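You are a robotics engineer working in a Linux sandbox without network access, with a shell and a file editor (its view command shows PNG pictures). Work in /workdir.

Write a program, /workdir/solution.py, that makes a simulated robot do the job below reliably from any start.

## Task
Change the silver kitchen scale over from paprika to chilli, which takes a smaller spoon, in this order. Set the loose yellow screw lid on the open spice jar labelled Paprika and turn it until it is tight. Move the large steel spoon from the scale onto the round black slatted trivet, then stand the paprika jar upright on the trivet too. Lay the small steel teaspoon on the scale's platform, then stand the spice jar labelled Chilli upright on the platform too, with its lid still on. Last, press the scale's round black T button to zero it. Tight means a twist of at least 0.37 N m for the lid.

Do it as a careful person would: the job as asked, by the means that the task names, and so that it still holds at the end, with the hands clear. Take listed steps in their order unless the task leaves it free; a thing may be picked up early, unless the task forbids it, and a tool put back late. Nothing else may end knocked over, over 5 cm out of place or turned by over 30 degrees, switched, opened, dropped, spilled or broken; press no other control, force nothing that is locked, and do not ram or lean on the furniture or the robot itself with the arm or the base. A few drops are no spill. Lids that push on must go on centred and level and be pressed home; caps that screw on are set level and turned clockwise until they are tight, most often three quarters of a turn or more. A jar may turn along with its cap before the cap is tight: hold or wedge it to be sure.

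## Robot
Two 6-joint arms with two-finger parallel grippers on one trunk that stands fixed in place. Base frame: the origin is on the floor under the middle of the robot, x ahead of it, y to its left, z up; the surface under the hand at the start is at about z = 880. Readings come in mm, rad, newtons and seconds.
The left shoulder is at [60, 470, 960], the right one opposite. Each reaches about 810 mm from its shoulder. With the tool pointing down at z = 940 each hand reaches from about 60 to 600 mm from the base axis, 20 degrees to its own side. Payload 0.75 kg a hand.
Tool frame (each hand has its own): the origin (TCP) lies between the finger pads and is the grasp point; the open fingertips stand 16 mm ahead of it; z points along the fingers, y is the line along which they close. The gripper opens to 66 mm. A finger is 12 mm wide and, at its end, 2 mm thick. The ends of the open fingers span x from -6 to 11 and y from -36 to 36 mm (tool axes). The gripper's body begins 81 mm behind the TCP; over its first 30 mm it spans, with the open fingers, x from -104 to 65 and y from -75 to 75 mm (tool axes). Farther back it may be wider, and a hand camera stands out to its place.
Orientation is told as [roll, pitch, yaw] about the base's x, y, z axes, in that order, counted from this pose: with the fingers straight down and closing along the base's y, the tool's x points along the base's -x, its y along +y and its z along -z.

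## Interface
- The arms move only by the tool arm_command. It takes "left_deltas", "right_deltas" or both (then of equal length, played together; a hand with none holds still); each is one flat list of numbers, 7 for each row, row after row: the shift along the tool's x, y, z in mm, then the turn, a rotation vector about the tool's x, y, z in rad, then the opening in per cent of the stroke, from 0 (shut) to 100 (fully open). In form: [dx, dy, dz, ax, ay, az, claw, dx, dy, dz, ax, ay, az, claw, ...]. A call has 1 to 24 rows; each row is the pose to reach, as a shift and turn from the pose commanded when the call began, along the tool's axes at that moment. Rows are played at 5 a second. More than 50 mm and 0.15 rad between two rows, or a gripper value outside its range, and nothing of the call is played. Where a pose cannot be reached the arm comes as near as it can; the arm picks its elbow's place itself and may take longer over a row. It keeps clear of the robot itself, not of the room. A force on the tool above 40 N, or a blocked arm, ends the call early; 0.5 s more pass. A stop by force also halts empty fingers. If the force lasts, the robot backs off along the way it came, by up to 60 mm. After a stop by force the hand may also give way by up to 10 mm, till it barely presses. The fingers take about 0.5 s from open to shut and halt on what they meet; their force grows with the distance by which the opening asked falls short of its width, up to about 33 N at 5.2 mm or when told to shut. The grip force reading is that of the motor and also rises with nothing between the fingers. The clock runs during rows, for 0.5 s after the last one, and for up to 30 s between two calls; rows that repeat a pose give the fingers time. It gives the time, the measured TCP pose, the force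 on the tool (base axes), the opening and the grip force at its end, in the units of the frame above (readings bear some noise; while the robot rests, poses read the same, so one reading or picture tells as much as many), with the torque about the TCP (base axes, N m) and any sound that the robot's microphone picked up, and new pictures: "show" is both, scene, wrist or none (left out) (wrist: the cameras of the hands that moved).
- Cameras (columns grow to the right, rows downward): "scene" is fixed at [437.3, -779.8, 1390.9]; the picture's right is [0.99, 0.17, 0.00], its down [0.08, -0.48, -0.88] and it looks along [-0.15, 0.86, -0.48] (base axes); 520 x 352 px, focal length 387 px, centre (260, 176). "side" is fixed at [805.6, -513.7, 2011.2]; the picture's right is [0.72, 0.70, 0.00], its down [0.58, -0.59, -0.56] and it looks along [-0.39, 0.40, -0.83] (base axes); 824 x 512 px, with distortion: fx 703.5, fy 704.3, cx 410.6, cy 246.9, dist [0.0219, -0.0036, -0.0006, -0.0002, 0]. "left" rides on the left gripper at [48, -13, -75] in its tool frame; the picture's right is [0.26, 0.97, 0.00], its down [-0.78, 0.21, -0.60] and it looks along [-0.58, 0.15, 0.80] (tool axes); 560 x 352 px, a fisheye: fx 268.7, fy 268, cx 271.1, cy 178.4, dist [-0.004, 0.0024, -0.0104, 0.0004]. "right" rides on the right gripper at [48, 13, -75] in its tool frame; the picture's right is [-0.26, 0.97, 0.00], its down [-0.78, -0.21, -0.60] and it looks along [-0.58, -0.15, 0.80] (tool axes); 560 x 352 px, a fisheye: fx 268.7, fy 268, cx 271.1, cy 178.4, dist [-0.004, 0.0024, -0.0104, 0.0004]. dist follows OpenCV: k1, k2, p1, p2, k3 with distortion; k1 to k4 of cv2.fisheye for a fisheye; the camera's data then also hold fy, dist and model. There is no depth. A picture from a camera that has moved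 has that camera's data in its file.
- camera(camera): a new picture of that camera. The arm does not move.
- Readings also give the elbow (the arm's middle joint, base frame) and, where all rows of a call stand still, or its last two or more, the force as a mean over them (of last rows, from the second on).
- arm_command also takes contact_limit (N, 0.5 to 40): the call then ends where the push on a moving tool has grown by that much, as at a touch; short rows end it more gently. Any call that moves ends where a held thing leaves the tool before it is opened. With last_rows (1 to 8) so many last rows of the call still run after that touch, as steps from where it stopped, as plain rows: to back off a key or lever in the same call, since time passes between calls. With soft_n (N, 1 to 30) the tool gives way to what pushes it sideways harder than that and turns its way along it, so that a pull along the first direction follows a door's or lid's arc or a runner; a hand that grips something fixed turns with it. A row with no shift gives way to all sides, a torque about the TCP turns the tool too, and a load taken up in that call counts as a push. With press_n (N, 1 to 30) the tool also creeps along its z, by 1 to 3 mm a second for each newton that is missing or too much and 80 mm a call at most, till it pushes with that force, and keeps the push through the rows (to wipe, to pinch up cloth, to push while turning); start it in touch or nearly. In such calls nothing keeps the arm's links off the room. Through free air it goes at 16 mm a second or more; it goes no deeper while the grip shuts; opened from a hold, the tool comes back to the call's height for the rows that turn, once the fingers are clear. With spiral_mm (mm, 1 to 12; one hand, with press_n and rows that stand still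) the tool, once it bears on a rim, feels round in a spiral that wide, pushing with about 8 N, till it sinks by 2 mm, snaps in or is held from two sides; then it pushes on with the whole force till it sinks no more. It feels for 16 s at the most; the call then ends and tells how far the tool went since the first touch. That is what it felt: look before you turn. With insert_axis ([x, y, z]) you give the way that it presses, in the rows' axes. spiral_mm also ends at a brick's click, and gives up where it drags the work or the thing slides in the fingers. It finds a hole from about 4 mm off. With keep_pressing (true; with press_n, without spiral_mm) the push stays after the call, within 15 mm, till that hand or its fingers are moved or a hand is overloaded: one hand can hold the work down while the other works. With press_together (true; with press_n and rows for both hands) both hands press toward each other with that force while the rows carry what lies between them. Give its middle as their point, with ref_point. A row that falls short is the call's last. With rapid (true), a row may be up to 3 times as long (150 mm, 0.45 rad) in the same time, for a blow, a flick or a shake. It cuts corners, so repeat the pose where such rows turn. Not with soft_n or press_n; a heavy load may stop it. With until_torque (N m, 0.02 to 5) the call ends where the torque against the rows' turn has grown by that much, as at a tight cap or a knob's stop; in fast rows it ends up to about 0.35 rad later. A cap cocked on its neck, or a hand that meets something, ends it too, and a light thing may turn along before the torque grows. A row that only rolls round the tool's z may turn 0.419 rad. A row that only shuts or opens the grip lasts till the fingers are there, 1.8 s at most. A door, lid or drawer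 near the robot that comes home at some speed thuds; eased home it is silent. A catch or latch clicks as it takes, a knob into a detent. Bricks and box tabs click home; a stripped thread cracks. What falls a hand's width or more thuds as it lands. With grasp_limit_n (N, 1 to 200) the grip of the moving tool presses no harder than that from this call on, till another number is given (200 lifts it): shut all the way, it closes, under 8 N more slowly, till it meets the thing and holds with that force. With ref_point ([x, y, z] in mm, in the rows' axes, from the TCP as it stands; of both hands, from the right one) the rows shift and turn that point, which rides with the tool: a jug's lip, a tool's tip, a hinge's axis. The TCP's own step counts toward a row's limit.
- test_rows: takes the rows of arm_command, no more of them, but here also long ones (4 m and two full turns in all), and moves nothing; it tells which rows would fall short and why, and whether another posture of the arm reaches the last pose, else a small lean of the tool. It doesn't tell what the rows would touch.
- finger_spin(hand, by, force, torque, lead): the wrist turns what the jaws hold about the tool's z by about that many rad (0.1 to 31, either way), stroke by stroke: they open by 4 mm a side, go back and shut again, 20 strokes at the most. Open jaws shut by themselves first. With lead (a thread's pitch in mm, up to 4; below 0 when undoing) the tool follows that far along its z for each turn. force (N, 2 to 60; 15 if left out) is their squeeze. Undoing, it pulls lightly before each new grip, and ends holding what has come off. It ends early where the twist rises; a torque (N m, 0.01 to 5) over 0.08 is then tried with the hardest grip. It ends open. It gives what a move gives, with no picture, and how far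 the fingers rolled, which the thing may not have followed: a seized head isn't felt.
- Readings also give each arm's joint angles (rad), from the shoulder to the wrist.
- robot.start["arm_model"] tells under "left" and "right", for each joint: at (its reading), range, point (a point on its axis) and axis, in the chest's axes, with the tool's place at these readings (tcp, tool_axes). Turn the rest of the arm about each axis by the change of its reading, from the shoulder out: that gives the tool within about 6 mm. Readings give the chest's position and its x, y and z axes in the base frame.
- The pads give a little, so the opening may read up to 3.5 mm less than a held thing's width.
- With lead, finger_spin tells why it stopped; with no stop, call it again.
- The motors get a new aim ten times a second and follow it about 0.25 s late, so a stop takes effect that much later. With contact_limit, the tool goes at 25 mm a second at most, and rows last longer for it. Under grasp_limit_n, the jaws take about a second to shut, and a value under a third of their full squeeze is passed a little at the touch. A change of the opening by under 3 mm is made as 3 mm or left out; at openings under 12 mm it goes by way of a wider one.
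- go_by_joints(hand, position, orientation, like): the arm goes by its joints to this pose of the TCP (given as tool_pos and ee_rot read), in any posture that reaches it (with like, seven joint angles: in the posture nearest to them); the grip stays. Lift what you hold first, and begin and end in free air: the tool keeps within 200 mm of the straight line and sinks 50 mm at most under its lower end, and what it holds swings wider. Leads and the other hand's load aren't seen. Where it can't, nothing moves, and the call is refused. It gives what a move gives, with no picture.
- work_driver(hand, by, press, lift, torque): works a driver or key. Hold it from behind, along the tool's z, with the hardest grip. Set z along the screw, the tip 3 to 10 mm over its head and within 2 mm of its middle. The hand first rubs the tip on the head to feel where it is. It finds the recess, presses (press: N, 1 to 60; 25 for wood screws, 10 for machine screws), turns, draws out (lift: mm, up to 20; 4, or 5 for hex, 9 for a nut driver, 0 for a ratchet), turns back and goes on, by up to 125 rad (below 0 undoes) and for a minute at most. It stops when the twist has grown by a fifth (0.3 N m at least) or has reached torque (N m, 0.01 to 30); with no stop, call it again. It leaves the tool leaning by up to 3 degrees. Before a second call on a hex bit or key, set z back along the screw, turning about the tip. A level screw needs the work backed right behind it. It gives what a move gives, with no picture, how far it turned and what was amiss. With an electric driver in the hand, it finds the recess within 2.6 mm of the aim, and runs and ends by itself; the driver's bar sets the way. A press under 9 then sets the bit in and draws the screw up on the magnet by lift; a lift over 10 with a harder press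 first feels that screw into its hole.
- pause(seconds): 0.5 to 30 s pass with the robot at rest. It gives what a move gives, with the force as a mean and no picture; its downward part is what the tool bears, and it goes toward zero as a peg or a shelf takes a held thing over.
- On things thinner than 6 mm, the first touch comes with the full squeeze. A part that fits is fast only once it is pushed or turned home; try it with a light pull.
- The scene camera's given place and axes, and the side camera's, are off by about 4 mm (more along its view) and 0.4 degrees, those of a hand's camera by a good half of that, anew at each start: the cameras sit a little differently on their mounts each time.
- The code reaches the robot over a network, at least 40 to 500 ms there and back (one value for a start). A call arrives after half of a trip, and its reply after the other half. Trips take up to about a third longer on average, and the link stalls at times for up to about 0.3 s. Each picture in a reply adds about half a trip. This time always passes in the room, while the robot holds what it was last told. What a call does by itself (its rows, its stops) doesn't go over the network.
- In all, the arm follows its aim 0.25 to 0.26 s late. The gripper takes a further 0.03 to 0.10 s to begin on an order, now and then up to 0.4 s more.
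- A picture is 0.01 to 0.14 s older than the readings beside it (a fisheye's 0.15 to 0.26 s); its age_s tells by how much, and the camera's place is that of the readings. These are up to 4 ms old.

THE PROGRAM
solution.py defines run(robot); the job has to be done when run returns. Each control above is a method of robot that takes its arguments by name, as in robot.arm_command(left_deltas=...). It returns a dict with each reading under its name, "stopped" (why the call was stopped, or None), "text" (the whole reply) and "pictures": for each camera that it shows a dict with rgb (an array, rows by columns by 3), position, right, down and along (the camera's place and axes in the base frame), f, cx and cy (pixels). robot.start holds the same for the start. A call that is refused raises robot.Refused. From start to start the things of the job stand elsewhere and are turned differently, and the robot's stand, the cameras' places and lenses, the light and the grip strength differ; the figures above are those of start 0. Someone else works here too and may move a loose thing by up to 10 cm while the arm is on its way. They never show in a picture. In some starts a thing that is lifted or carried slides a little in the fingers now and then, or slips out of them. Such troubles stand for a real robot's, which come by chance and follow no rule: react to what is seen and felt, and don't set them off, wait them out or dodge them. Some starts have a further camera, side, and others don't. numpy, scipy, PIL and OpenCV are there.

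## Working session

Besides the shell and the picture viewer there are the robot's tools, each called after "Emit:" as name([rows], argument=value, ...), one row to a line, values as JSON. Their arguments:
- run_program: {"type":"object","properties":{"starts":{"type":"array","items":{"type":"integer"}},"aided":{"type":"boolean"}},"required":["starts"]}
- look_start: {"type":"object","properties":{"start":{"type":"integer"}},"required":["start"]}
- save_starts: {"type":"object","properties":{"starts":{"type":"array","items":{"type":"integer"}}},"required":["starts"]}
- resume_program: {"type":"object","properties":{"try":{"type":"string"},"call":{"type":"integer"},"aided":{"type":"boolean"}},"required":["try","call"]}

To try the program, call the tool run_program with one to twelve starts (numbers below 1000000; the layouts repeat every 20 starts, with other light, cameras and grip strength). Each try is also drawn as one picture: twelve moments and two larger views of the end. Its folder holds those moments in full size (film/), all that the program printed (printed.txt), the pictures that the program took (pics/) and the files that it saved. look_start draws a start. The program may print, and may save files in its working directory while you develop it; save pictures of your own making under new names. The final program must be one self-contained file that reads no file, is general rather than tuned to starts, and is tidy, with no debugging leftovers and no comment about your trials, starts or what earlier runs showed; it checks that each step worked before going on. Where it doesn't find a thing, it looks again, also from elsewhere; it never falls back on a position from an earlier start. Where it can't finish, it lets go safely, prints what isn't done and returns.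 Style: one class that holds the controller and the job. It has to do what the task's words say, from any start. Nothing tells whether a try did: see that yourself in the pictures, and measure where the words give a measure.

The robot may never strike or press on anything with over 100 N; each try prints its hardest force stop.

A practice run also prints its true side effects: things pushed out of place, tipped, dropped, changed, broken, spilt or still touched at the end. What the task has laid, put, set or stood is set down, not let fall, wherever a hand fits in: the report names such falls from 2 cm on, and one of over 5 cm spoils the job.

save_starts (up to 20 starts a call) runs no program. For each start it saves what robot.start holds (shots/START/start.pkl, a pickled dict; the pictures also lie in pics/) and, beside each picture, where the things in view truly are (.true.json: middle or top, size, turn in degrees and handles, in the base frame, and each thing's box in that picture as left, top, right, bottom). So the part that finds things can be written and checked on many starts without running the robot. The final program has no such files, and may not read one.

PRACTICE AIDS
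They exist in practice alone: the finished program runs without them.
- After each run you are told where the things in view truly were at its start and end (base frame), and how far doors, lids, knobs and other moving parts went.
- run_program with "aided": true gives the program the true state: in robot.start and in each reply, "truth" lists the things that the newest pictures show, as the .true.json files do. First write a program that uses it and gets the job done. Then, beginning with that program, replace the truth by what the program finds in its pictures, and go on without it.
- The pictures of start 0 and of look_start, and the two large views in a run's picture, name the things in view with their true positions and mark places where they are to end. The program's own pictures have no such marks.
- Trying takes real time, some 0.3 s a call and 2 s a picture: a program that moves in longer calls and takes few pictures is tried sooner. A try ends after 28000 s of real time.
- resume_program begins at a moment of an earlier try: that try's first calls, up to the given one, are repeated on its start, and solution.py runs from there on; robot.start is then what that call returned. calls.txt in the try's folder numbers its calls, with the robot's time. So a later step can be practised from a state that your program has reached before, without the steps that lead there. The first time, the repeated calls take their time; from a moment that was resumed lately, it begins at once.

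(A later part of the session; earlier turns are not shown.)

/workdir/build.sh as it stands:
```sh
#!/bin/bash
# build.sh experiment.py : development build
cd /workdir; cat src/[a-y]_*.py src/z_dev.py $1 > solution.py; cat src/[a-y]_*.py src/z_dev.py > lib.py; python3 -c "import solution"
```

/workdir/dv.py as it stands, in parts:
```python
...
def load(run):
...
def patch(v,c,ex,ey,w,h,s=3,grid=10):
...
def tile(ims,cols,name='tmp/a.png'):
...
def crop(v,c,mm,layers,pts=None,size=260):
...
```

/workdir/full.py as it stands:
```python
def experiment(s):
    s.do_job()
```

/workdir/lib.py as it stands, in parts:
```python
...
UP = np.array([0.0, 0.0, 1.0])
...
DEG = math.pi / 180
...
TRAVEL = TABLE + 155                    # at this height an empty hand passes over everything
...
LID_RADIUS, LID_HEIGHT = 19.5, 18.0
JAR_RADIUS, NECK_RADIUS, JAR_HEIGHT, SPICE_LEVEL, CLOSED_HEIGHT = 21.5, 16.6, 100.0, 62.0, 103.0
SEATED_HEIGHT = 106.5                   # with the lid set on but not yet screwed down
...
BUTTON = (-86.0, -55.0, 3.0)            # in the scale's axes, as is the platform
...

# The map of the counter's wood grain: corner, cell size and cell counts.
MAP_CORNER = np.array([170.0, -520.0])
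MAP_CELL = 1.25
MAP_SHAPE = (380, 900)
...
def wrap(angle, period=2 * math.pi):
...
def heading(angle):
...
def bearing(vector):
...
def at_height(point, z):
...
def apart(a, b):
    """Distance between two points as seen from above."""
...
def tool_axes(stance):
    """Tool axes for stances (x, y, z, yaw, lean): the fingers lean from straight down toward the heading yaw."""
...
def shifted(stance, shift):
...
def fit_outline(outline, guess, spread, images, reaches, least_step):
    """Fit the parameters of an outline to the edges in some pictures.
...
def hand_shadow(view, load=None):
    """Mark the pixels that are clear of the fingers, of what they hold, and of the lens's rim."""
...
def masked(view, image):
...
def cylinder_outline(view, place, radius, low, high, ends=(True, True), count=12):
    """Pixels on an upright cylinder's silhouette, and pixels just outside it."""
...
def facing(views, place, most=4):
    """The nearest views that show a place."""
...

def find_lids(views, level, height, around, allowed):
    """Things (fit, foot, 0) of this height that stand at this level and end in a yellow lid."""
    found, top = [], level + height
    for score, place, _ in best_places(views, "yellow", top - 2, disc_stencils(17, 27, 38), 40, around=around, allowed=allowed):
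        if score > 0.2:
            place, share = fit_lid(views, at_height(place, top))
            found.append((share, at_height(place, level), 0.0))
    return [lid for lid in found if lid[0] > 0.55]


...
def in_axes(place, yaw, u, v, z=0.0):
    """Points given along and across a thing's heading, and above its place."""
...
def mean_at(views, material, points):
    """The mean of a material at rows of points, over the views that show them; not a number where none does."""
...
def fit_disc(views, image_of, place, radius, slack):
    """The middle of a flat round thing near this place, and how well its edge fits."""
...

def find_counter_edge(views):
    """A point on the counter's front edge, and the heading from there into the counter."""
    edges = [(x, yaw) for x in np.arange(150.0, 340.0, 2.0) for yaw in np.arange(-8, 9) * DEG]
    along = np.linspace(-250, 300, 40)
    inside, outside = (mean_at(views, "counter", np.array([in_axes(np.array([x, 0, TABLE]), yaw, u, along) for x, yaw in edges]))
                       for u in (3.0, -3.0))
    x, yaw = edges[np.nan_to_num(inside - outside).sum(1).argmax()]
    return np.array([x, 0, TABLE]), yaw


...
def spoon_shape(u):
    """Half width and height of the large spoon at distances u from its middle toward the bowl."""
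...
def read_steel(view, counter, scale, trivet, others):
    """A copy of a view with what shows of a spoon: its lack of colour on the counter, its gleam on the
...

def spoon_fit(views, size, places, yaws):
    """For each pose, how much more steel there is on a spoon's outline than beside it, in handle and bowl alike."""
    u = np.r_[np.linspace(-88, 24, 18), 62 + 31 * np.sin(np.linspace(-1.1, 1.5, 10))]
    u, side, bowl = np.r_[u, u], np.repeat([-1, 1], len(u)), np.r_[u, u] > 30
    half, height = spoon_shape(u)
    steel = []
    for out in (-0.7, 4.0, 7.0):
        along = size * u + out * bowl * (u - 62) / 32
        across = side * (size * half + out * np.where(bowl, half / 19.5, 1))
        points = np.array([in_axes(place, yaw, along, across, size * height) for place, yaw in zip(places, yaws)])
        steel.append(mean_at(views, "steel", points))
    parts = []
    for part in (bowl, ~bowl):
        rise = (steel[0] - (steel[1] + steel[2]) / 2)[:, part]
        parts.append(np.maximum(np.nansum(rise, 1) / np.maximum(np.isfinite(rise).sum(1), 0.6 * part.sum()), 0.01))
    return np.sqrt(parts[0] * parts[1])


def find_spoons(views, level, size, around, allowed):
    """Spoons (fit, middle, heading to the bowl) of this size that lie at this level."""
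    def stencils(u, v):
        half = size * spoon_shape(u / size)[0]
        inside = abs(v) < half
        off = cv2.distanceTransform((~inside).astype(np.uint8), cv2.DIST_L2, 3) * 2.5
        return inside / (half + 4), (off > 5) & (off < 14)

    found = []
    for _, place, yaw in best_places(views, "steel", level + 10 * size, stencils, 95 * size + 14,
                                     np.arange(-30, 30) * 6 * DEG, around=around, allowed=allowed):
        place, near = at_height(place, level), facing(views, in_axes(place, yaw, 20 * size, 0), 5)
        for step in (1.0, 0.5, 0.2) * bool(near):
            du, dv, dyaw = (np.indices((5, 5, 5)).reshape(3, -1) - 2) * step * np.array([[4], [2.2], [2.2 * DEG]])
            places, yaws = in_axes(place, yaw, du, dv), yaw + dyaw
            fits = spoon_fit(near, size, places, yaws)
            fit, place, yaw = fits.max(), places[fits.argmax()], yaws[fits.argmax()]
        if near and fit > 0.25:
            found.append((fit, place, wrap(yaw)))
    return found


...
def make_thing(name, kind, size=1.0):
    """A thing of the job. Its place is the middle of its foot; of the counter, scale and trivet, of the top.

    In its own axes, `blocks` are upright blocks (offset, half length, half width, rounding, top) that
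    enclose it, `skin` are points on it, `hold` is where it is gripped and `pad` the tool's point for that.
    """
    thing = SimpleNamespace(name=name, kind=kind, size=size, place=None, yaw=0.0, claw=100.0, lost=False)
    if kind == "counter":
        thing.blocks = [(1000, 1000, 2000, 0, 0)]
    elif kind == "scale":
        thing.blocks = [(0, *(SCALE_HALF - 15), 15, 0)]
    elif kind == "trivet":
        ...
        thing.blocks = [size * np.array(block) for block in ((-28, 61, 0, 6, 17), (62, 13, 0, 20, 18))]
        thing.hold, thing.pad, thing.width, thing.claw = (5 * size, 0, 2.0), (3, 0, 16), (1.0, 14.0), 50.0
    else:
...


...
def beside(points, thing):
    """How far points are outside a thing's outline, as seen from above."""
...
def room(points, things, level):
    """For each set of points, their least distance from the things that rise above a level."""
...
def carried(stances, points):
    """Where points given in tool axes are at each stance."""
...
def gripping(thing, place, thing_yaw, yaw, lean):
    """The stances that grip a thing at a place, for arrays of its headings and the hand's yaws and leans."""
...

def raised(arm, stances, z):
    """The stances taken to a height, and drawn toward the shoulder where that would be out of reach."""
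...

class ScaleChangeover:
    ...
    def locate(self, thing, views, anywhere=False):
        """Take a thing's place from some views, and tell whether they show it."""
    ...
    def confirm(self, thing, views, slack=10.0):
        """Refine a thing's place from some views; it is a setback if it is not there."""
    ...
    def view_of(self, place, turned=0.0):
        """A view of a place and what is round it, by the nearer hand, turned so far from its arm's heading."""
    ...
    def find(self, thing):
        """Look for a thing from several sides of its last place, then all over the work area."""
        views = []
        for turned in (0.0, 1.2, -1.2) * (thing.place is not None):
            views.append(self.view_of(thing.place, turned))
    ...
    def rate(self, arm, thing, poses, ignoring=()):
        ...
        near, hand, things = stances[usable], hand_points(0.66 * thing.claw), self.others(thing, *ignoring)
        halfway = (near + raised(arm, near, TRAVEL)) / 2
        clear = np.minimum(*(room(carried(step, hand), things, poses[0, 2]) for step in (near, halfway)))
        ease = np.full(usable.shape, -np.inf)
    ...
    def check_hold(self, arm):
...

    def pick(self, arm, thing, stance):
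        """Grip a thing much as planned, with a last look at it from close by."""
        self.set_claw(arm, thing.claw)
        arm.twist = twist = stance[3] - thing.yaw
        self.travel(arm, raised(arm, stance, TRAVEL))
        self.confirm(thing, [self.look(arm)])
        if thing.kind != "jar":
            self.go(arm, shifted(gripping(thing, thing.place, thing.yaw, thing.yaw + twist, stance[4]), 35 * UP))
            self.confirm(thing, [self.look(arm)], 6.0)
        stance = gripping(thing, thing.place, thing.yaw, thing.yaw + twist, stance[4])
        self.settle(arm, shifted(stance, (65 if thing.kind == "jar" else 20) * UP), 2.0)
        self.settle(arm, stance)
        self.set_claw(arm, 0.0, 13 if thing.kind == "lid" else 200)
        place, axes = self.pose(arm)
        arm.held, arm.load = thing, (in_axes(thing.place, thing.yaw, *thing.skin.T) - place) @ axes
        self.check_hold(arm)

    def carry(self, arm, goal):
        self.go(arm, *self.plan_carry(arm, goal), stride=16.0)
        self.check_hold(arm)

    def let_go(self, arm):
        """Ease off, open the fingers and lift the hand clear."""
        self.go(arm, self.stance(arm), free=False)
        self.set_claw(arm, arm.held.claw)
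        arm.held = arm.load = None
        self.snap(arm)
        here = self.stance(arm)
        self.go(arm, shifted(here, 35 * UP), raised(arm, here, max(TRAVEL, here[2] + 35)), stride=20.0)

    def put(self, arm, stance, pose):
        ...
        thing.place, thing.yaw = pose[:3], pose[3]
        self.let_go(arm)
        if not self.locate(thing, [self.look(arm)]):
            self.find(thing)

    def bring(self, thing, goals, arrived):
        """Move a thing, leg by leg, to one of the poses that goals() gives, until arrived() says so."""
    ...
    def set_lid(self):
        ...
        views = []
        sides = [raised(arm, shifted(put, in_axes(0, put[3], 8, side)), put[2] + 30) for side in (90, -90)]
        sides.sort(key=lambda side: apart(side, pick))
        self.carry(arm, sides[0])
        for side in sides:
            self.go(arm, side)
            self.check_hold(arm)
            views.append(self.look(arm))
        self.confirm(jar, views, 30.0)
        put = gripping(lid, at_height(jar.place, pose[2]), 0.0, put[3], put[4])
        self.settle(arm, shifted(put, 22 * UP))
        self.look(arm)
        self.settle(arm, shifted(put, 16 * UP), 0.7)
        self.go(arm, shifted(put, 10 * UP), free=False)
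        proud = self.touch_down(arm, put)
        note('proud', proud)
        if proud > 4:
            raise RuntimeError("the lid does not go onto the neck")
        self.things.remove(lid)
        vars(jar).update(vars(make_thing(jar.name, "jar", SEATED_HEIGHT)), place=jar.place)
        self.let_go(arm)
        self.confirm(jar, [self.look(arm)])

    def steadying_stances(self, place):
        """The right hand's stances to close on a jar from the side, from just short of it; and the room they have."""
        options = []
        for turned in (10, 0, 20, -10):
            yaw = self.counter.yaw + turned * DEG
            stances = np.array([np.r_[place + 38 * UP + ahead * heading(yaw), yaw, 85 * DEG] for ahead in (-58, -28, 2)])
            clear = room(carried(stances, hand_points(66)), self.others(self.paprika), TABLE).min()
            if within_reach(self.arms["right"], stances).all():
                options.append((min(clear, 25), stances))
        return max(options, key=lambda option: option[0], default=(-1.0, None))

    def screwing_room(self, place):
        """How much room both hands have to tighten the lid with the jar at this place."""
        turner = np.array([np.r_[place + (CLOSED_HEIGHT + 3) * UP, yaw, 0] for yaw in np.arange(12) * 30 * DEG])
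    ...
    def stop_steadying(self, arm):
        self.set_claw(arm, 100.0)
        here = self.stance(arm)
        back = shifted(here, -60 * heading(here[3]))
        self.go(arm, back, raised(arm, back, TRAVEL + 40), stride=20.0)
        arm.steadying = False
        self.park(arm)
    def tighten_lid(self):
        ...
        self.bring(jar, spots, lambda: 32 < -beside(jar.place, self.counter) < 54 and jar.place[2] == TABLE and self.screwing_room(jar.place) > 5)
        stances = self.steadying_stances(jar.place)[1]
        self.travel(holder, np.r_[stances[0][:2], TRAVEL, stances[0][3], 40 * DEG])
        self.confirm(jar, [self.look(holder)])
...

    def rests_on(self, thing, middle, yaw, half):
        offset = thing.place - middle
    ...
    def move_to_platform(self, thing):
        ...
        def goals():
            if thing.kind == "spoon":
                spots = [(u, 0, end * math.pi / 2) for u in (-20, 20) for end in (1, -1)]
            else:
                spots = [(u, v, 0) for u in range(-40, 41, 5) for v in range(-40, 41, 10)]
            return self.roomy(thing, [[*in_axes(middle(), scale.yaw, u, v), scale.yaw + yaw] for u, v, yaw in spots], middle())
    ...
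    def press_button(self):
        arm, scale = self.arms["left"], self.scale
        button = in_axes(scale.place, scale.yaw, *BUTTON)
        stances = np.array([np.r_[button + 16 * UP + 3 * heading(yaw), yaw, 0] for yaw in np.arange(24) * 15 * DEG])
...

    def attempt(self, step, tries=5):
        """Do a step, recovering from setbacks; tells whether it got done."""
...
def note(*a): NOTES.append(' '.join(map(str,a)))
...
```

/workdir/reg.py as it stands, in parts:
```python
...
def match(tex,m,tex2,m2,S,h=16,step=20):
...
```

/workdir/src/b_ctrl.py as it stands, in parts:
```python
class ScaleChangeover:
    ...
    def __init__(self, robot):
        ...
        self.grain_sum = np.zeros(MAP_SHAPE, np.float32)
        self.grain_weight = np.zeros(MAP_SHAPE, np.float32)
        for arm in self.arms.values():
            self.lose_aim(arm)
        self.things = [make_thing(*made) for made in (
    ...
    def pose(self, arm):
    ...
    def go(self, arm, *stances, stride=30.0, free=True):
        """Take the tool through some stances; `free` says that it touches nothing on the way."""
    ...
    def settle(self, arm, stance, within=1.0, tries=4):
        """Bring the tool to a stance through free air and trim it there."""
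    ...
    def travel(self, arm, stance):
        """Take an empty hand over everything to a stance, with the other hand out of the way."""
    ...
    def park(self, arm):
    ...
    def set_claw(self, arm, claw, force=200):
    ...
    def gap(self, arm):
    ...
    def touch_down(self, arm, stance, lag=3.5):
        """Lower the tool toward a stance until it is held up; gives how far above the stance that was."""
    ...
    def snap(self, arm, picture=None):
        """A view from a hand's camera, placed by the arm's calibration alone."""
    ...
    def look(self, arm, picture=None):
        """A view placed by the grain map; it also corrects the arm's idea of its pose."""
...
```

View /workdir/tmp/a.png

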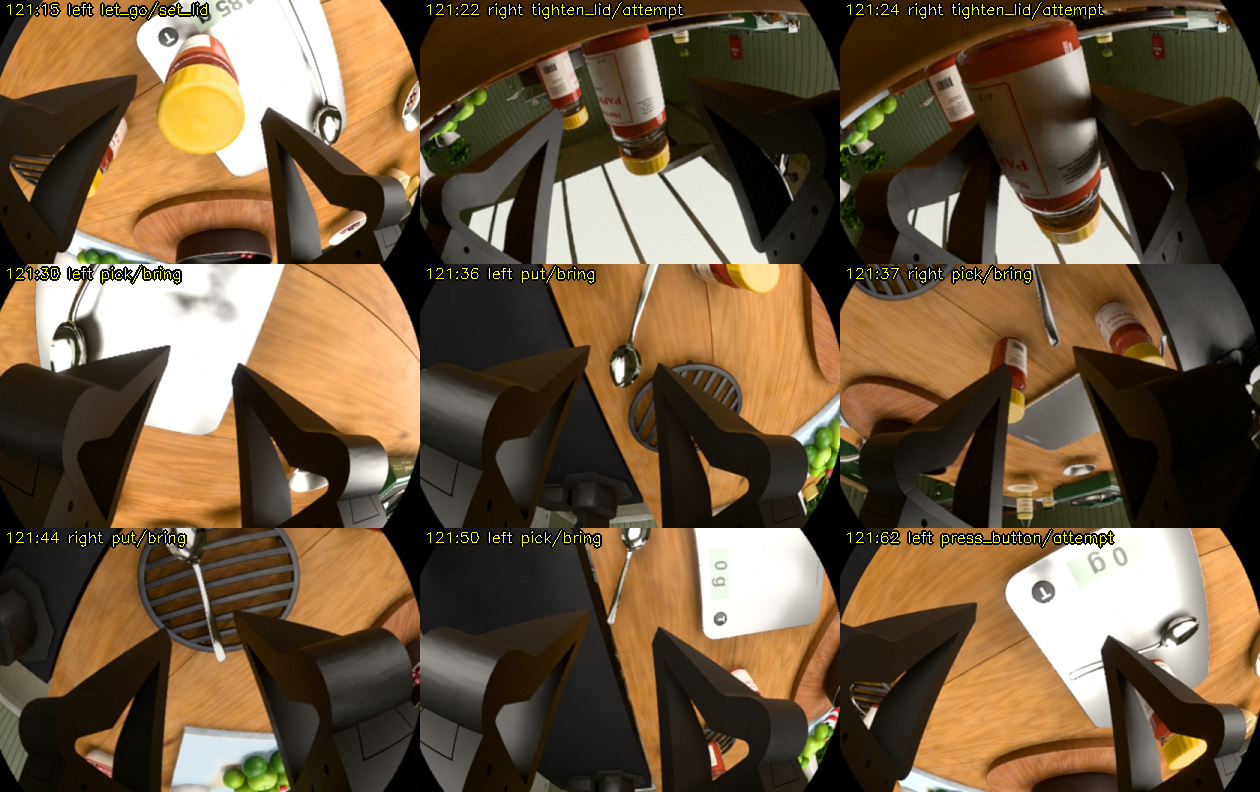

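```bash
cd /workdir; cat > t23.py <<'E'
from dv import *
D=load('009_start121');V=D['views'];sc=V[62].things[1];ims=[]
for i in (10,60,61,62,63):
    v=V[i];ims.append(patch(v,in_axes(sc.place,sc.yaw,-86,0),-heading(sc.yaw+math.pi/2),heading(sc.yaw),140,50,4))
tile(ims,2)
E
python3 t23.py
```

```text
(no output)
```

View /workdir/tmp/a.png

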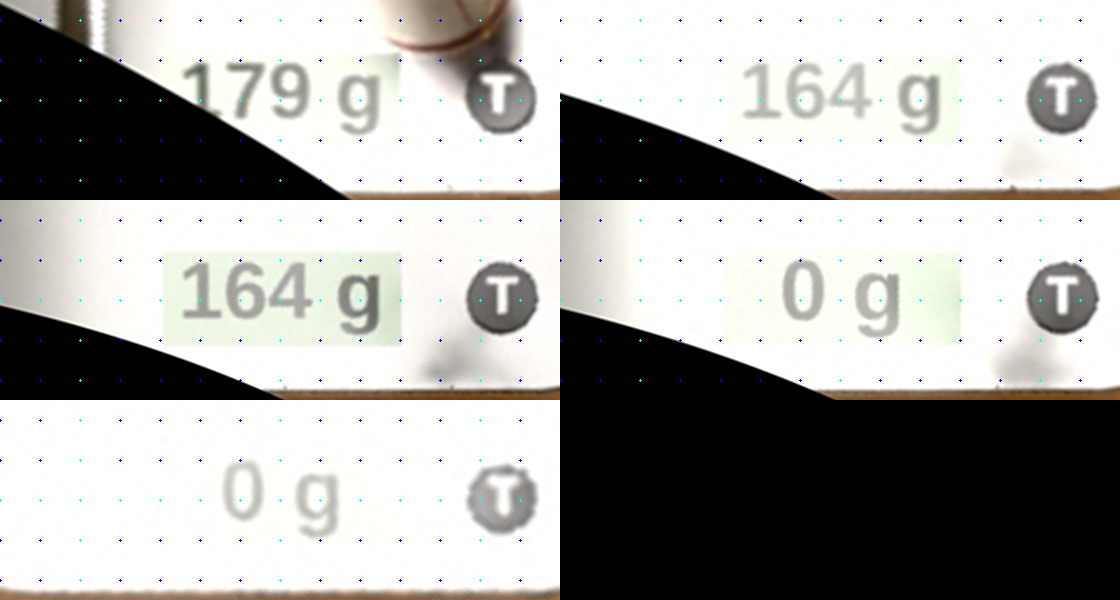

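```bash
cd /workdir; cat > t24.py <<'E'
from dv import *
def gauge_lid(view, foot):
    view = SimpleNamespace(**vars(view)); hand_shadow(view)
    return fit_outline(lambda x: [cylinder_outline(view, x, LID_RADIUS, x[2] + 0.5, x[2] + LID_HEIGHT - 0.7, count=16)], foot, [6, 6, 6],
                           [masked(view, view.yellow)], (22, 14, 8, 4, 2, 2), 0.12)
ims=[]
for run,ids in (('009_start121',(12,13,14,15)),('007_start121',(12,13,14,19,20,21,26,27,28))):
  D=load(run);V=D['views']
  for i in ids:
    v=V[i];p,R=v.tool;g=p+R@[2,0,9]-12*UP
    x,sh=gauge_lid(v,g);print(i,R.T@(x-g),x,round(sh,2))
    if len(ims)<6:
        hand_shadow(v);ims.append(crop(v,x+9*UP,32,[v.rgb,masked(v,v.yellow)],cylinder_outline(v,x,LID_RADIUS,x[2]+.5,x[2]+17.3,count=16)[0],200))
tile(ims,6)
E
python3 t24.py
```

```text
12 [-1.6  0.4 -1.2] [ 303.3   93.1 1018.1] 0.66
13 [-1.7  0.3 -1.4] [ 428.8  218.8 1016.1] 0.64
14 [-1.9 -0.1 -0.8] [ 361.9  160.8 1009.7] 0.64
15 [-2.5  0.1 -1.2] [362.2 160.  984.1] 0.9
12 [ 0.3 -0.1  1.1] [ 328.6  110.7 1014.4] 0.79
13 [0.1 0.  1.4] [ 412.5  194.  1017.3] 0.82
14 [ 0.8  0.2 -0. ] [415.2 333.  894.2] 0.75
19 [-0.9  0.1  0.5] [ 414.   194.6 1017.9] 0.77
20 [-0.7  0.   0.4] [ 328.   109.8 1017.9] 0.77
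21 [ 0.5  0.1 -1.3] [269.7  69.8 895.8] 0.71
26 [-1.2 -0.   1.8] [ 328.1  109.9 1015.7] 0.73
27 [-1.6  0.1  2.4] [ 412.8  192.7 1015.9] 0.8
28 [-0.  -0.4  0. ] [412.2 332.  892. ] 0.73
```

View /workdir/tmp/a.png

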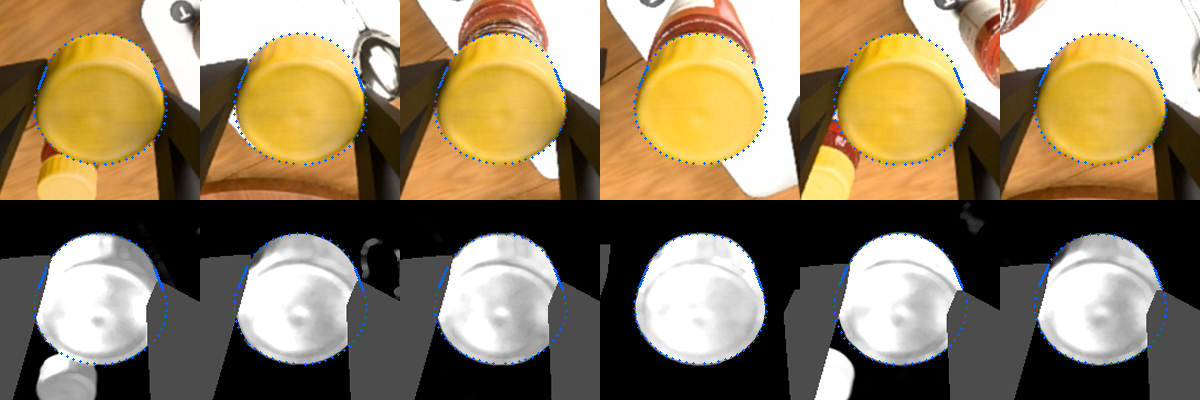

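```bash
cd /workdir; cat > ed.py <<'E'
def sub(p,a,b,n=1):
    s=open(p).read();assert a in s,(p,a);open(p,'w').write(s.replace(a,b) if n==0 else s.replace(a,b,n))
def cut(p,a,b,new):
    s=open(p).read();i=s.index(a);j=s.index(b,i+1) if b else len(s);open(p,'w').write(s[:i]+new+s[j:])
G,S,T,C,W,J,Z=('/workdir/src/'+n+'.py' for n in ('a_geom','a_see','a_things','b_ctrl','c_world','d_job','z_dev'))
E
python3 - <<'E'
from ed import *
sub(S,'''def find_lids(''','''def gauge_lid(view, foot):
    """The foot, height included, of a lid that is between the fingers, and how well the silhouette fits."""
    view = SimpleNamespace(**vars(view))
    hand_shadow(view)
    return fit_outline(lambda x: [cylinder_outline(view, x, LID_RADIUS, x[2] + 0.5, x[2] + LID_HEIGHT - 0.7, count=16)],
                       foot, [6, 6, 6], [masked(view, view.yellow)], (22, 14, 8, 4, 2, 2), 0.12)


def find_lids(''')
sub(S,'''def find_counter_edge''','''def shows_zero(view, scale):
    """Whether the display has ink in its middle only, as for "0 g"; a weight on the platform fills its width."""
    along, across = np.meshgrid(BUTTON[0] + np.arange(-6.0, 9.0), np.r_[-24:-17, 18:25, -14:-4, 5:15])
    ink = np.ptp(mean_at([view], "light", in_axes(scale.place, scale.yaw, along, across)), axis=1)
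    return bool(ink[:14].mean() < 0.45 * ink[14:].mean())


def find_counter_edge''')
cut(S,'def spoon_fit','def find_spoons','''def spoon_fit(views, size, places, yaws):
    """For each pose, how much more steel there is on a spoon's outline than beside it: in the bowl, in the handle."""
    u = np.r_[np.linspace(-88, 24, 18), 62 + 31 * np.sin(np.linspace(-1.1, 1.5, 10))]
    u, side, bowl = np.r_[u, u], np.repeat([-1, 1], len(u)), np.r_[u, u] > 30
    half, height = spoon_shape(u)
    steel = []
    for out in (-0.7, 4.0, 7.0):
        along = size * u + out * bowl * (u - 62) / 32
        across = side * (size * half + out * np.where(bowl, half / 19.5, 1))
        steel.append(mean_at(views, "steel", in_axes(places[:, None], yaws[:, None], along, across, size * height)))
    rise = steel[0] - (steel[1] + steel[2]) / 2
    return [np.maximum(np.nansum(rise[:, part], 1) / np.maximum(np.isfinite(rise[:, part]).sum(1), least * part.sum()), 0.01)
            for part, least in ((bowl, 0.6), (~bowl, 0.4))]


def fit_spoon(views, size, place, yaw, whole=True):
    """The spoon (fit, middle, heading) near this pose; if not by the whole of it, then only across its handle."""
    for step in (1.0, 0.5, 0.2):
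        du, dv, dyaw = (np.indices((9, 5, 5)).reshape(3, -1) - [[4], [2], [2]]) * step * np.array([[3.0 * whole], [2.2], [2.2 * DEG]])
        places, yaws = in_axes(place, yaw, du, dv), yaw + dyaw
        bowl, handle = spoon_fit(views, size, places, yaws)
        fits = np.sqrt(bowl * handle) if whole else handle
        place, yaw = places[fits.argmax()], yaws[fits.argmax()]
    return fits.max(), place, wrap(yaw)


''')
cut(S,'''        place, near = at_height(place, level)''',None,'''        near = facing(views, in_axes(place, yaw, 20 * size, 0), 5) or views
        found.append(fit_spoon(near, size, at_height(place, level), yaw))
    return [spoon for spoon in found if spoon[0] > 0.25]
''')
sub(T,'''def raised(''','''def drawn_back(stances, distance):
    """The stances drawn back along the fingers."""
    stances = stances.copy()
    stances[..., :3] -= tool_axes(stances)[..., 2] * distance
    return stances


def hovering(arm, stances, behind=0.0):
    """Where a hand starts down to these stances; from a little behind that its camera sees more."""
    z = np.maximum(stances[..., 2:3] + 100, TRAVEL)
    stances = drawn_back(stances, (z - stances[..., 2:3]) / np.cos(stances[..., 4:]))
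    stances[..., :3] -= behind * heading(stances[..., 3])
    return raised(arm, stances, z[..., 0])


def raised(''')
sub(T,"thing.width, thing.claw = (5 * size, 0, 2.0), (3, 0, 16), (1.0, 14.0), 50.0","thing.width, thing.claw = (5 * size, 0, 2.0), (3, 0, 16), (1.0, 14.0), 55.0")
sub(W,'''        halfway = (near + raised(arm, near, TRAVEL)) / 2
        clear = np.minimum(*(room(carried(step, hand), things, poses[0, 2]) for step in (near, halfway)))''','''        clear = np.min([room(carried(step, hand), things, poses[0, 2]) for step in np.linspace(near, hovering(arm, near), 4)[:3]], axis=0)''')
cut(W,'    def pick(','    def carry(','''    def pick(self, arm, thing, stance):
        """Grip a thing much as planned, after a look from above and a last one from close by."""
        arm.twist, lean = stance[3] - thing.yaw, stance[4]

        def grip():
            return gripping(thing, thing.place, thing.yaw, thing.yaw + arm.twist, lean)

        self.set_claw(arm, 100.0)
        self.travel(arm, hovering(arm, stance, 45 * (thing.kind == "spoon")))
        self.confirm(thing, [self.look(arm)])
        self.set_claw(arm, thing.claw)
        self.go(arm, hovering(arm, grip()), drawn_back(grip(), 60 if thing.kind == "jar" else 32))
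        view = self.look(arm)
        if thing.kind == "spoon":
            view = read_steel(view, self.counter, self.scale, self.trivet, [])
            fit, thing.place, thing.yaw = fit_spoon([view], thing.size, thing.place, thing.yaw, whole=False)
            note('    handle %.2f' % fit, thing.place, np.degrees(thing.yaw).round())
            if fit < 0.25:
                thing.lost = True
                raise RuntimeError("the %s is not where it was" % thing.name)
        else:
            self.confirm(thing, [view], 6.0)
        self.settle(arm, drawn_back(grip(), 55 if thing.kind == "jar" else 25), 3.0)
        self.settle(arm, grip())
        self.set_claw(arm, 0.0, 13 if thing.kind == "lid" else 200)
        place, axes = self.pose(arm)
        arm.held, arm.load = thing, (in_axes(thing.place, thing.yaw, *thing.skin.T) - place) @ axes
        self.check_hold(arm)

''')
cut(W,'    def let_go(','    def bring(','''    def open_hand(self, arm, claw):
        """Ease off what the hand presses on, and open it."""
        self.go(arm, self.stance(arm), free=False)
        self.set_claw(arm, claw)
        arm.held = arm.load = None

    def withdraw(self, arm, behind=0.0):
        """Lift the open hand clear."""
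        here = self.stance(arm)
        self.go(arm, drawn_back(here, 25), hovering(arm, here), hovering(arm, here, behind), stride=20.0)
        self.set_claw(arm, 100.0)

    def put(self, arm, stance, pose):
        """Set the held thing down in a pose, and see where it has come to rest."""
        thing = arm.held
        self.carry(arm, stance)
        self.settle(arm, shifted(stance, 14 * UP), 2.0)
        self.look(arm)
        self.touch_down(arm, stance)
        thing.place, thing.yaw = pose[:3], pose[3]
        self.open_hand(arm, thing.claw)
        self.snap(arm)
        self.withdraw(arm, 45 * (thing.kind == "spoon"))
        if not self.locate(thing, [self.look(arm)]):
            self.find(thing)

''')
sub(W,'''                    self.let_go(arm)
''','''                    self.open_hand(arm, 100.0)
                    self.withdraw(arm)
''')
cut(J,'''        views = []
        sides''','    def steadying_stances','''        sides = [raised(arm, shifted(put, in_axes(0, put[3], 8, side)), put[2] + 30) for side in (90, -90)]
        sides.sort(key=lambda side: apart(side, pick))
        self.carry(arm, sides[0])
        views = []
        for side in sides:
            self.go(arm, side, stride=20.0)
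            self.check_hold(arm)
            views.append(self.look(arm))
        self.confirm(jar, views, 30.0)
        seat = jar.place + (SEATED_HEIGHT - LID_HEIGHT) * UP
        put = gripping(lid, seat, 0.0, put[3], put[4])
        self.settle(arm, shifted(put, 26 * UP), 2.0)
        view = self.look(arm)
        expected = view.tool[0] + view.tool[1] @ lid.pad - lid.hold
        foot, share = gauge_lid(view, expected)
        note('in hand', view.tool[1].T @ (foot - expected), share)
        if share < 0.45:
            raise RuntimeError("the lid sits askew in the fingers")
        if np.linalg.norm(foot - expected) > 3:
            put = shifted(put, expected - foot)
        self.settle(arm, shifted(put, 16 * UP), 0.7)
        self.go(arm, shifted(put, 10 * UP), free=False)
        self.touch_down(arm, put)
        foot, share = gauge_lid(self.snap(arm), seat)
        note('seated', foot - seat, share)
        if share < 0.45 or np.linalg.norm(foot - seat) > 6:
            self.go(arm, shifted(put, 30 * UP), stride=10.0)
            raise RuntimeError("the lid does not go onto the neck")
        self.things.remove(lid)
        vars(jar).update(vars(make_thing(jar.name, "jar", SEATED_HEIGHT)), place=jar.place)
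        self.open_hand(arm, 100.0)
        self.snap(arm)
        self.withdraw(arm)

''')
cut(J,'''        stances = self.steadying_stances(jar.place)[1]
        self.travel(holder''','    def rests_on','''        short = self.steadying_stances(jar.place)[1][0]
        self.travel(holder, np.r_[short[:2], TRAVEL, short[3], 40 * DEG])
        self.confirm(jar, [self.look(holder)])
        holder.steadying = True
        self.go(holder, raised(holder, short, TRAVEL), short)
        outward = bearing(jar.place - turner.point[1])
        self.travel(turner, np.r_[jar.place[:2], TRAVEL + 20, outward + 0.5, 0])
        self.confirm(jar, [self.look(turner)])
        stances = self.steadying_stances(jar.place, short[3])[1]
        self.settle(holder, stances[0], 2.0)
        self.go(holder, stances[-1], stride=10.0)
        self.settle(holder, stances[-1], 1.5)
        self.set_claw(holder, 0.0)
        if self.gap(holder) < 33:
            raise RuntimeError("the paprika jar is not in the hand")
        self.confirm(jar, [self.look(turner)])
        self.screw_down(turner, outward + 130 * DEG)
        vars(jar).update(vars(make_thing(jar.name, "jar", CLOSED_HEIGHT)), place=jar.place)
        self.stop_steadying(holder)

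    def screw_down(self, arm, first):
        """Turn the lid clockwise, in strokes from the yaw `first` and with a light push, till the wrist feels it tight."""
        def grip(yaw, push):
            sunk = (SEATED_HEIGHT - CLOSED_HEIGHT) * min(self.turned / (270 * DEG), 1) + push
            return gripping(self.lid, self.paprika.place + (SEATED_HEIGHT - LID_HEIGHT - sunk) * UP, 0.0, yaw, 0.0)

        for _ in range(4):
            yaw, twists = first, []
            self.go(arm, raised(arm, grip(yaw, 0), TRAVEL))
            self.settle(arm, grip(yaw, 0))
            self.set_claw(arm, 0.0)
            tight = False
            while self.lid.width[0] < self.gap(arm) and yaw > first - 260 * DEG and not tight:
                step = (5 if twists and twists[-1] > 0.2 else 15) * DEG
                yaw, self.turned = yaw - step, self.turned + step
                self.go(arm, grip(yaw, 2.5), free=False)
                twists.append(self.now[arm.hand + "_moment"][2])
                tight = twists[-1] > FIRM_TWIST or len(twists) > 6 and min(twists[-6:]) > LEAST_TWIST
            note('stroke', np.degrees(self.turned).round(), twists, self.stance(arm)[:3] - grip(yaw, 0)[:3], self.gap(arm))
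            self.open_hand(arm, 100.0)
            self.go(arm, raised(arm, self.stance(arm), TRAVEL + 20))
            if tight:
                return
        raise RuntimeError("the lid does not get tight")

''')
sub(J,'''    def steadying_stances(self, place):''','''    def steadying_stances(self, place, yaw=None):''')
sub(J,'''        for turned in (10, 0, 20, -10):
            yaw = self.counter.yaw + turned * DEG
''','''        for yaw in self.counter.yaw + np.array([10, 0, 20, -10]) * DEG if yaw is None else [yaw]:
''')
sub(J,'''        self.set_claw(arm, 100.0)
        here = self.stance(arm)
        back = shifted(here, -60 * heading(here[3]))
        self.go(arm, back, raised(arm, back, TRAVEL + 40), stride=20.0)
''','''        self.park(self.arms["left"])
        self.open_hand(arm, 100.0)
        here = self.stance(arm)
        back = shifted(here, -min(max(-beside(here[:3], self.counter) + 14, 0), 60) * heading(here[3]))
        self.go(arm, back, raised(arm, back, TRAVEL + 40), stride=20.0)
''')
sub(J,'''                spots = [(u, 0, end * math.pi / 2) for u in (-20, 20) for end in (1, -1)]
            else:
                spots = [(u, v, 0) for u in range(-40, 41, 5) for v in range(-40, 41, 10)]''','''                spots = [(*in_axes(0, yaw, 3, side)[:2], yaw) for yaw in np.array([1, 3, 5, 7]) * math.pi / 4 for side in (16, -16)]
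            else:
                spots = [(u, v, 0) for u in range(-40, 41, 5) for v in range(-40, 41, 5)]''')
cut(J,'''        self.travel(arm, raised(arm, stance, TRAVEL))
        view = self.look(arm)''','    def attempt','''        self.travel(arm, shifted(stance, 50 * UP))
        place, share = fit_disc([self.look(arm)], lambda view: -view.light, button, 8.0, 5)
        note('button', place - button, share)
        if share < 0.5:
            scale.lost = True
            raise RuntimeError("the button is not where it was")
        stance = shifted(stance, place - button)
        self.set_claw(arm, 0.0)
        self.settle(arm, shifted(stance, 10 * UP))
        self.touch_down(arm, stance, 5.0)
        self.go(arm, shifted(stance, 40 * UP))
        self.set_claw(arm, 100.0)
        if not shows_zero(self.view_of(in_axes(scale.place, scale.yaw, BUTTON[0], 0)), scale):
            raise RuntimeError("the scale does not show zero")

''')
sub(J,'''        button = in_axes(scale.place''','''        if scale.lost:
            self.find(scale)
        button = in_axes(scale.place''')
sub(C,"        self.grain_weight = np.zeros(MAP_SHAPE, np.float32)\n","        self.grain_weight = np.zeros(MAP_SHAPE, np.float32)\n        self.turned = 0.0\n")
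sub(G,"\n# The map of the counter","""
# Twists on the lid, in N m: what to aim for, and the least that is tight for sure, the wrist's friction allowed for.
FIRM_TWIST, LEAST_TWIST = 0.62, 0.5

# The map of the counter""")
E
./build.sh full.py; cat > rep.py <<'E'
# rep.py run-prefix... : terse digest of runs
import sys,glob,re
for pre in sys.argv[1:]:
  for d in sorted(glob.glob('runs/'+pre+'*')):
    L=open(d+'/notes.txt').read().split('\n');print('==',d[5:])
    for l in L:
        if re.match(r'SETBACK|  !!|in hand|seated|stroke|button|HELD',l) and 'heard: click' not in l: print('  ',l[:230])
    print('   weak:',[ (m[1][:8],m[2],m[3][:4]) for l in L for m in [re.match(r"    see (.*?) (\[.*?\]) \['?(.*)",l)] if m and (m[3].startswith(']') or float(m[3][:4])<.5)])
    print('   handle',[l.split()[1] for l in L if l.startswith('    handle')],'touch',[l.split()[1] for l in L if l.startswith('  touch')],'legs',sum(l.startswith('LEG') for l in L),'minmatch',min([int(re.search(r' n (\d+)',l)[1]) for l in L if l.startswith('  look')] or [0]))
E
```

```text
(no output)
```

Emit:
run_program(starts=[122,123,130,131])

```text
start 122: the program ran to its end; ended at 328 s after 168 calls; force stops 0; side effects: none; picture: runs/010_start122/film.png
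truly, at the start (base frame, mm): spice jar middle [390.0, 174.0, 948.0], turned -134.0 degrees; spoon middle [489.0, 210.0, 907.0], turned 107.0 degrees; trivet middle [335.0, -283.0, 889.0], turned -103.0 degrees; teaspoon middle [233.0, 329.0, 887.0], turned -82.0 degrees; kitchen scale pan top [438.0, 200.0, 898.0], turned -90.0 degrees; spice jar middle [304.0, -130.0, 930.0], turned -100.0 degrees; kitchen scale tare button middle [334.0, 145.0, 899.0], slid to -0.0 (shut 0.0, open 2.0); lid middle [304.0, -130.0, 974.0], turned -100.0 degrees; lid middle [280.0, 70.0, 889.0], turned -90.0 degrees; kitchen scale middle [420.0, 200.0, 889.0], turned -90.0 degrees; steel stone dish middle [555.0, 440.0, 895.0], turned -90.0 degrees
truly, at the end (base frame, mm): spice jar middle [245.0, 80.0, 930.0], turned -163.0 degrees; spoon middle [363.0, 4.0, 889.0], turned 179.0 degrees; trivet middle [335.0, -283.0, 889.0], turned -103.0 degrees; teaspoon middle [233.0, 329.0, 887.0], turned -82.0 degrees; kitchen scale pan top [438.0, 200.0, 898.0], turned -90.0 degrees; spice jar middle [304.0, -130.0, 930.0], turned -100.0 degrees; kitchen scale tare button middle [334.0, 145.0, 899.0], slid to -0.0 (shut 0.0, open 2.0); lid middle [304.0, -130.0, 974.0], turned -100.0 degrees; kitchen scale middle [420.0, 200.0, 889.0], turned -90.0 degrees; lid middle [245.0, 80.0, 975.0], turned 28.0 degrees; steel stone dish middle [555.0, 440.0, 895.0], turned -90.0 degrees; lime middle [650.0, -394.0, 924.0], turned -87.0 degrees; lime middle [664.0, -471.0, 925.0], turned -90.0 degrees; lime middle [684.0, -342.0, 925.0], turned -92.0 degrees; beef short rib middle [456.0, -717.0, 907.0], turned 10.0 degrees
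truly, parts that move: kitchen scale tare button slides from 0 (shut) to 2 (open) mm: -0 at the start, -0 to -0 on the way, -0 at the end
setback: the large spoon has moved
setback: the large spoon has moved
setback: the large spoon has moved
setback: the large spoon has moved
setback: the large spoon has moved
not done: move the large spoon to the trivet; stand the paprika jar on the trivet; lay the teaspoon on the scale; stand the chilli jar on the scale; zero the scale

start 123: the program ran to its end; ended at 300 s after 209 calls; force stops 0; side effects: none; picture: runs/010_start123/film.png
truly, at the start (base frame, mm): spice jar middle [430.0, 143.0, 948.0], turned -59.0 degrees; spoon middle [408.0, 248.0, 907.0], turned 9.0 degrees; trivet middle [303.0, -264.0, 889.0], turned 106.0 degrees; teaspoon middle [241.0, 238.0, 887.0], turned 130.0 degrees; kitchen scale pan top [438.0, 200.0, 898.0], turned -90.0 degrees; spice jar middle [258.0, -35.0, 930.0], turned -79.0 degrees; kitchen scale tare button middle [334.0, 145.0, 899.0], slid to -0.0 (shut 0.0, open 2.0); lid middle [258.0, -35.0, 974.0], turned -79.0 degrees; kitchen scale middle [420.0, 200.0, 889.0], turned -90.0 degrees; lid middle [280.0, 70.0, 889.0], turned -90.0 degrees; steel stone dish middle [555.0, 440.0, 895.0], turned -90.0 degrees; pitted cherry middle [670.0, -16.0, 916.0], turned 37.0 degrees
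truly, at the end (base frame, mm): spice jar middle [430.0, 143.0, 948.0], turned -59.0 degrees; spoon middle [408.0, 248.0, 907.0], turned 9.0 degrees; trivet middle [303.0, -264.0, 889.0], turned 106.0 degrees; teaspoon middle [241.0, 238.0, 887.0], turned 130.0 degrees; kitchen scale pan top [438.0, 200.0, 898.0], turned -90.0 degrees; spice jar middle [258.0, -35.0, 930.0], turned -79.0 degrees; kitchen scale tare button middle [334.0, 145.0, 899.0], slid to -0.0 (shut 0.0, open 2.0); kitchen scale middle [420.0, 200.0, 889.0], turned -90.0 degrees; lid middle [258.0, -35.0, 974.0], turned -79.0 degrees; steel stone dish middle [555.0, 440.0, 895.0], turned -90.0 degrees; lid middle [349.0, 61.0, 889.0], turned -117.0 degrees; lime middle [650.0, -395.0, 924.0], turned -87.0 degrees; lime middle [664.0, -471.0, 925.0], turned -90.0 degrees; lime middle [683.0, -342.0, 925.0], turned -92.0 degrees; beef short rib middle [456.0, -717.0, 907.0], turned 10.0 degrees
truly, parts that move: kitchen scale tare button slides from 0 (shut) to 2 (open) mm: -0 at the start, -0 to -0 on the way, -0 at the end
setback: the lid does not go onto the neck
setback: the lid does not go onto the neck
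setback: the lid does not go onto the neck
setback: the lid does not go onto the neck
setback: the lid does not go onto the neck
not done: set the lid on the paprika jar; tighten the lid; move the large spoon to the trivet; stand the paprika jar on the trivet; lay the teaspoon on the scale; stand the chilli jar on the scale; zero the scale

start 130: the program ran to its end; ended at 486 s after 314 calls; force stops 0; side effects: none; picture: runs/010_start130/film.png
truly, at the start (base frame, mm): spice jar middle [473.0, 197.0, 948.0], turned 86.0 degrees; spoon middle [471.0, 266.0, 907.0], turned 175.0 degrees; trivet middle [386.0, -241.0, 889.0], turned -71.0 degrees; teaspoon middle [291.0, 238.0, 887.0], turned -76.0 degrees; kitchen scale pan top [488.0, 200.0, 898.0], turned -90.0 degrees; spice jar middle [350.0, -59.0, 930.0], turned 111.0 degrees; kitchen scale tare button middle [384.0, 145.0, 899.0], slid to -0.0 (shut 0.0, open 2.0); lid middle [330.0, 70.0, 889.0], turned -90.0 degrees; kitchen scale middle [470.0, 200.0, 889.0], turned -90.0 degrees; lid middle [350.0, -59.0, 974.0], turned 111.0 degrees; beef short rib middle [506.0, -717.0, 907.0], turned 10.0 degrees; cherry stone middle [594.0, 425.0, 887.0], turned 4.0 degrees; cherry stone middle [594.0, 436.0, 887.0], turned -43.0 degrees; cherry stone middle [604.0, 431.0, 887.0], turned 145.0 degrees; cherry stone middle [593.0, 448.0, 887.0], turned -90.0 degrees; steel stone dish middle [605.0, 440.0, 895.0], turned -90.0 degrees
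truly, at the end (base frame, mm): spice jar middle [387.0, -213.0, 948.0], turned 36.0 degrees; spoon middle [403.0, -254.0, 907.0], turned 22.0 degrees; trivet middle [386.0, -241.0, 889.0], turned -71.0 degrees; teaspoon middle [503.0, 208.0, 905.0], turned -46.0 degrees; kitchen scale pan top [488.0, 200.0, 898.0], turned -90.0 degrees; spice jar middle [468.0, 185.0, 948.0], turned 141.0 degrees; kitchen scale tare button middle [384.0, 145.0, 899.0], slid to -0.0 (shut 0.0, open 2.0); lid middle [387.0, -213.0, 993.0], turned 44.0 degrees; lid middle [468.0, 185.0, 992.0], turned 141.0 degrees; kitchen scale middle [470.0, 200.0, 889.0], turned -90.0 degrees; cherry stone middle [594.0, 425.0, 887.0], turned 4.0 degrees; cherry stone middle [594.0, 436.0, 887.0], turned -43.0 degrees; cherry stone middle [593.0, 448.0, 887.0], turned -90.0 degrees; steel stone dish middle [605.0, 440.0, 895.0], turned -90.0 degrees; cherry stone middle [604.0, 431.0, 887.0], turned 145.0 degrees; cherry stone middle [605.0, 444.0, 887.0], turned 98.0 degrees
truly, parts that move: kitchen scale tare button slides from 0 (shut) to 2 (open) mm: -0 at the start, -0 to 2 on the way, -0 at the end
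setback: the paprika jar is not where it was
setback: the left arm stopped short: stopped in row 5 (left hand): the held thing left the tool; the commanded pose is now the measured one
the job is done

start 131: the program ran to its end; ended at 522 s after 298 calls; force stops 0; side effects: none; picture: runs/010_start131/film.png
truly, at the start (base frame, mm): spice jar middle [414.0, 113.0, 948.0], turned 44.0 degrees; spoon middle [520.0, 151.0, 907.0], turned 114.0 degrees; trivet middle [375.0, -212.0, 889.0], turned -109.0 degrees; teaspoon middle [303.0, 199.0, 887.0], turned -114.0 degrees; kitchen scale pan top [488.0, 150.0, 898.0], turned -90.0 degrees; spice jar middle [436.0, -46.0, 930.0], turned 86.0 degrees; kitchen scale tare button middle [384.0, 95.0, 899.0], slid to -0.0 (shut 0.0, open 2.0); lid middle [436.0, -46.0, 974.0], turned 86.0 degrees; lid middle [330.0, 20.0, 889.0], turned -90.0 degrees; kitchen scale middle [470.0, 150.0, 889.0], turned -90.0 degrees; steel stone dish middle [605.0, 390.0, 895.0], turned -90.0 degrees
truly, at the end (base frame, mm): spice jar middle [392.0, -194.0, 948.0], turned 14.0 degrees; spoon middle [374.0, -232.0, 907.0], turned -19.0 degrees; trivet middle [375.0, -212.0, 889.0], turned -109.0 degrees; teaspoon middle [477.0, 137.0, 905.0], turned -48.0 degrees; kitchen scale pan top [488.0, 150.0, 898.0], turned -90.0 degrees; spice jar middle [507.0, 166.0, 948.0], turned 116.0 degrees; kitchen scale tare button middle [384.0, 95.0, 899.0], slid to -0.0 (shut 0.0, open 2.0); lid middle [392.0, -194.0, 993.0], turned 7.0 degrees; lid middle [507.0, 166.0, 992.0], turned 116.0 degrees; kitchen scale middle [470.0, 150.0, 889.0], turned -90.0 degrees; cherry stone middle [594.0, 386.0, 887.0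], turned -43.0 degrees; cherry stone middle [593.0, 398.0, 887.0], turned -90.0 degrees; steel stone dish middle [605.0, 390.0, 895.0], turned -90.0 degrees; cherry stone middle [604.0, 381.0, 887.0], turned 145.0 degrees; cherry stone middle [605.0, 394.0, 887.0], turned 98.0 degrees; cherry stone middle [617.0, 386.0, 887.0], turned -74.0 degrees
truly, parts that move: kitchen scale tare button slides from 0 (shut) to 2 (open) mm: -0 at the start, -0 to 2 on the way, -0 at the end
setback: the lid does not go onto the neck
setback: the teaspoon is not where it was
setback: the teaspoon has moved
the job is done
```

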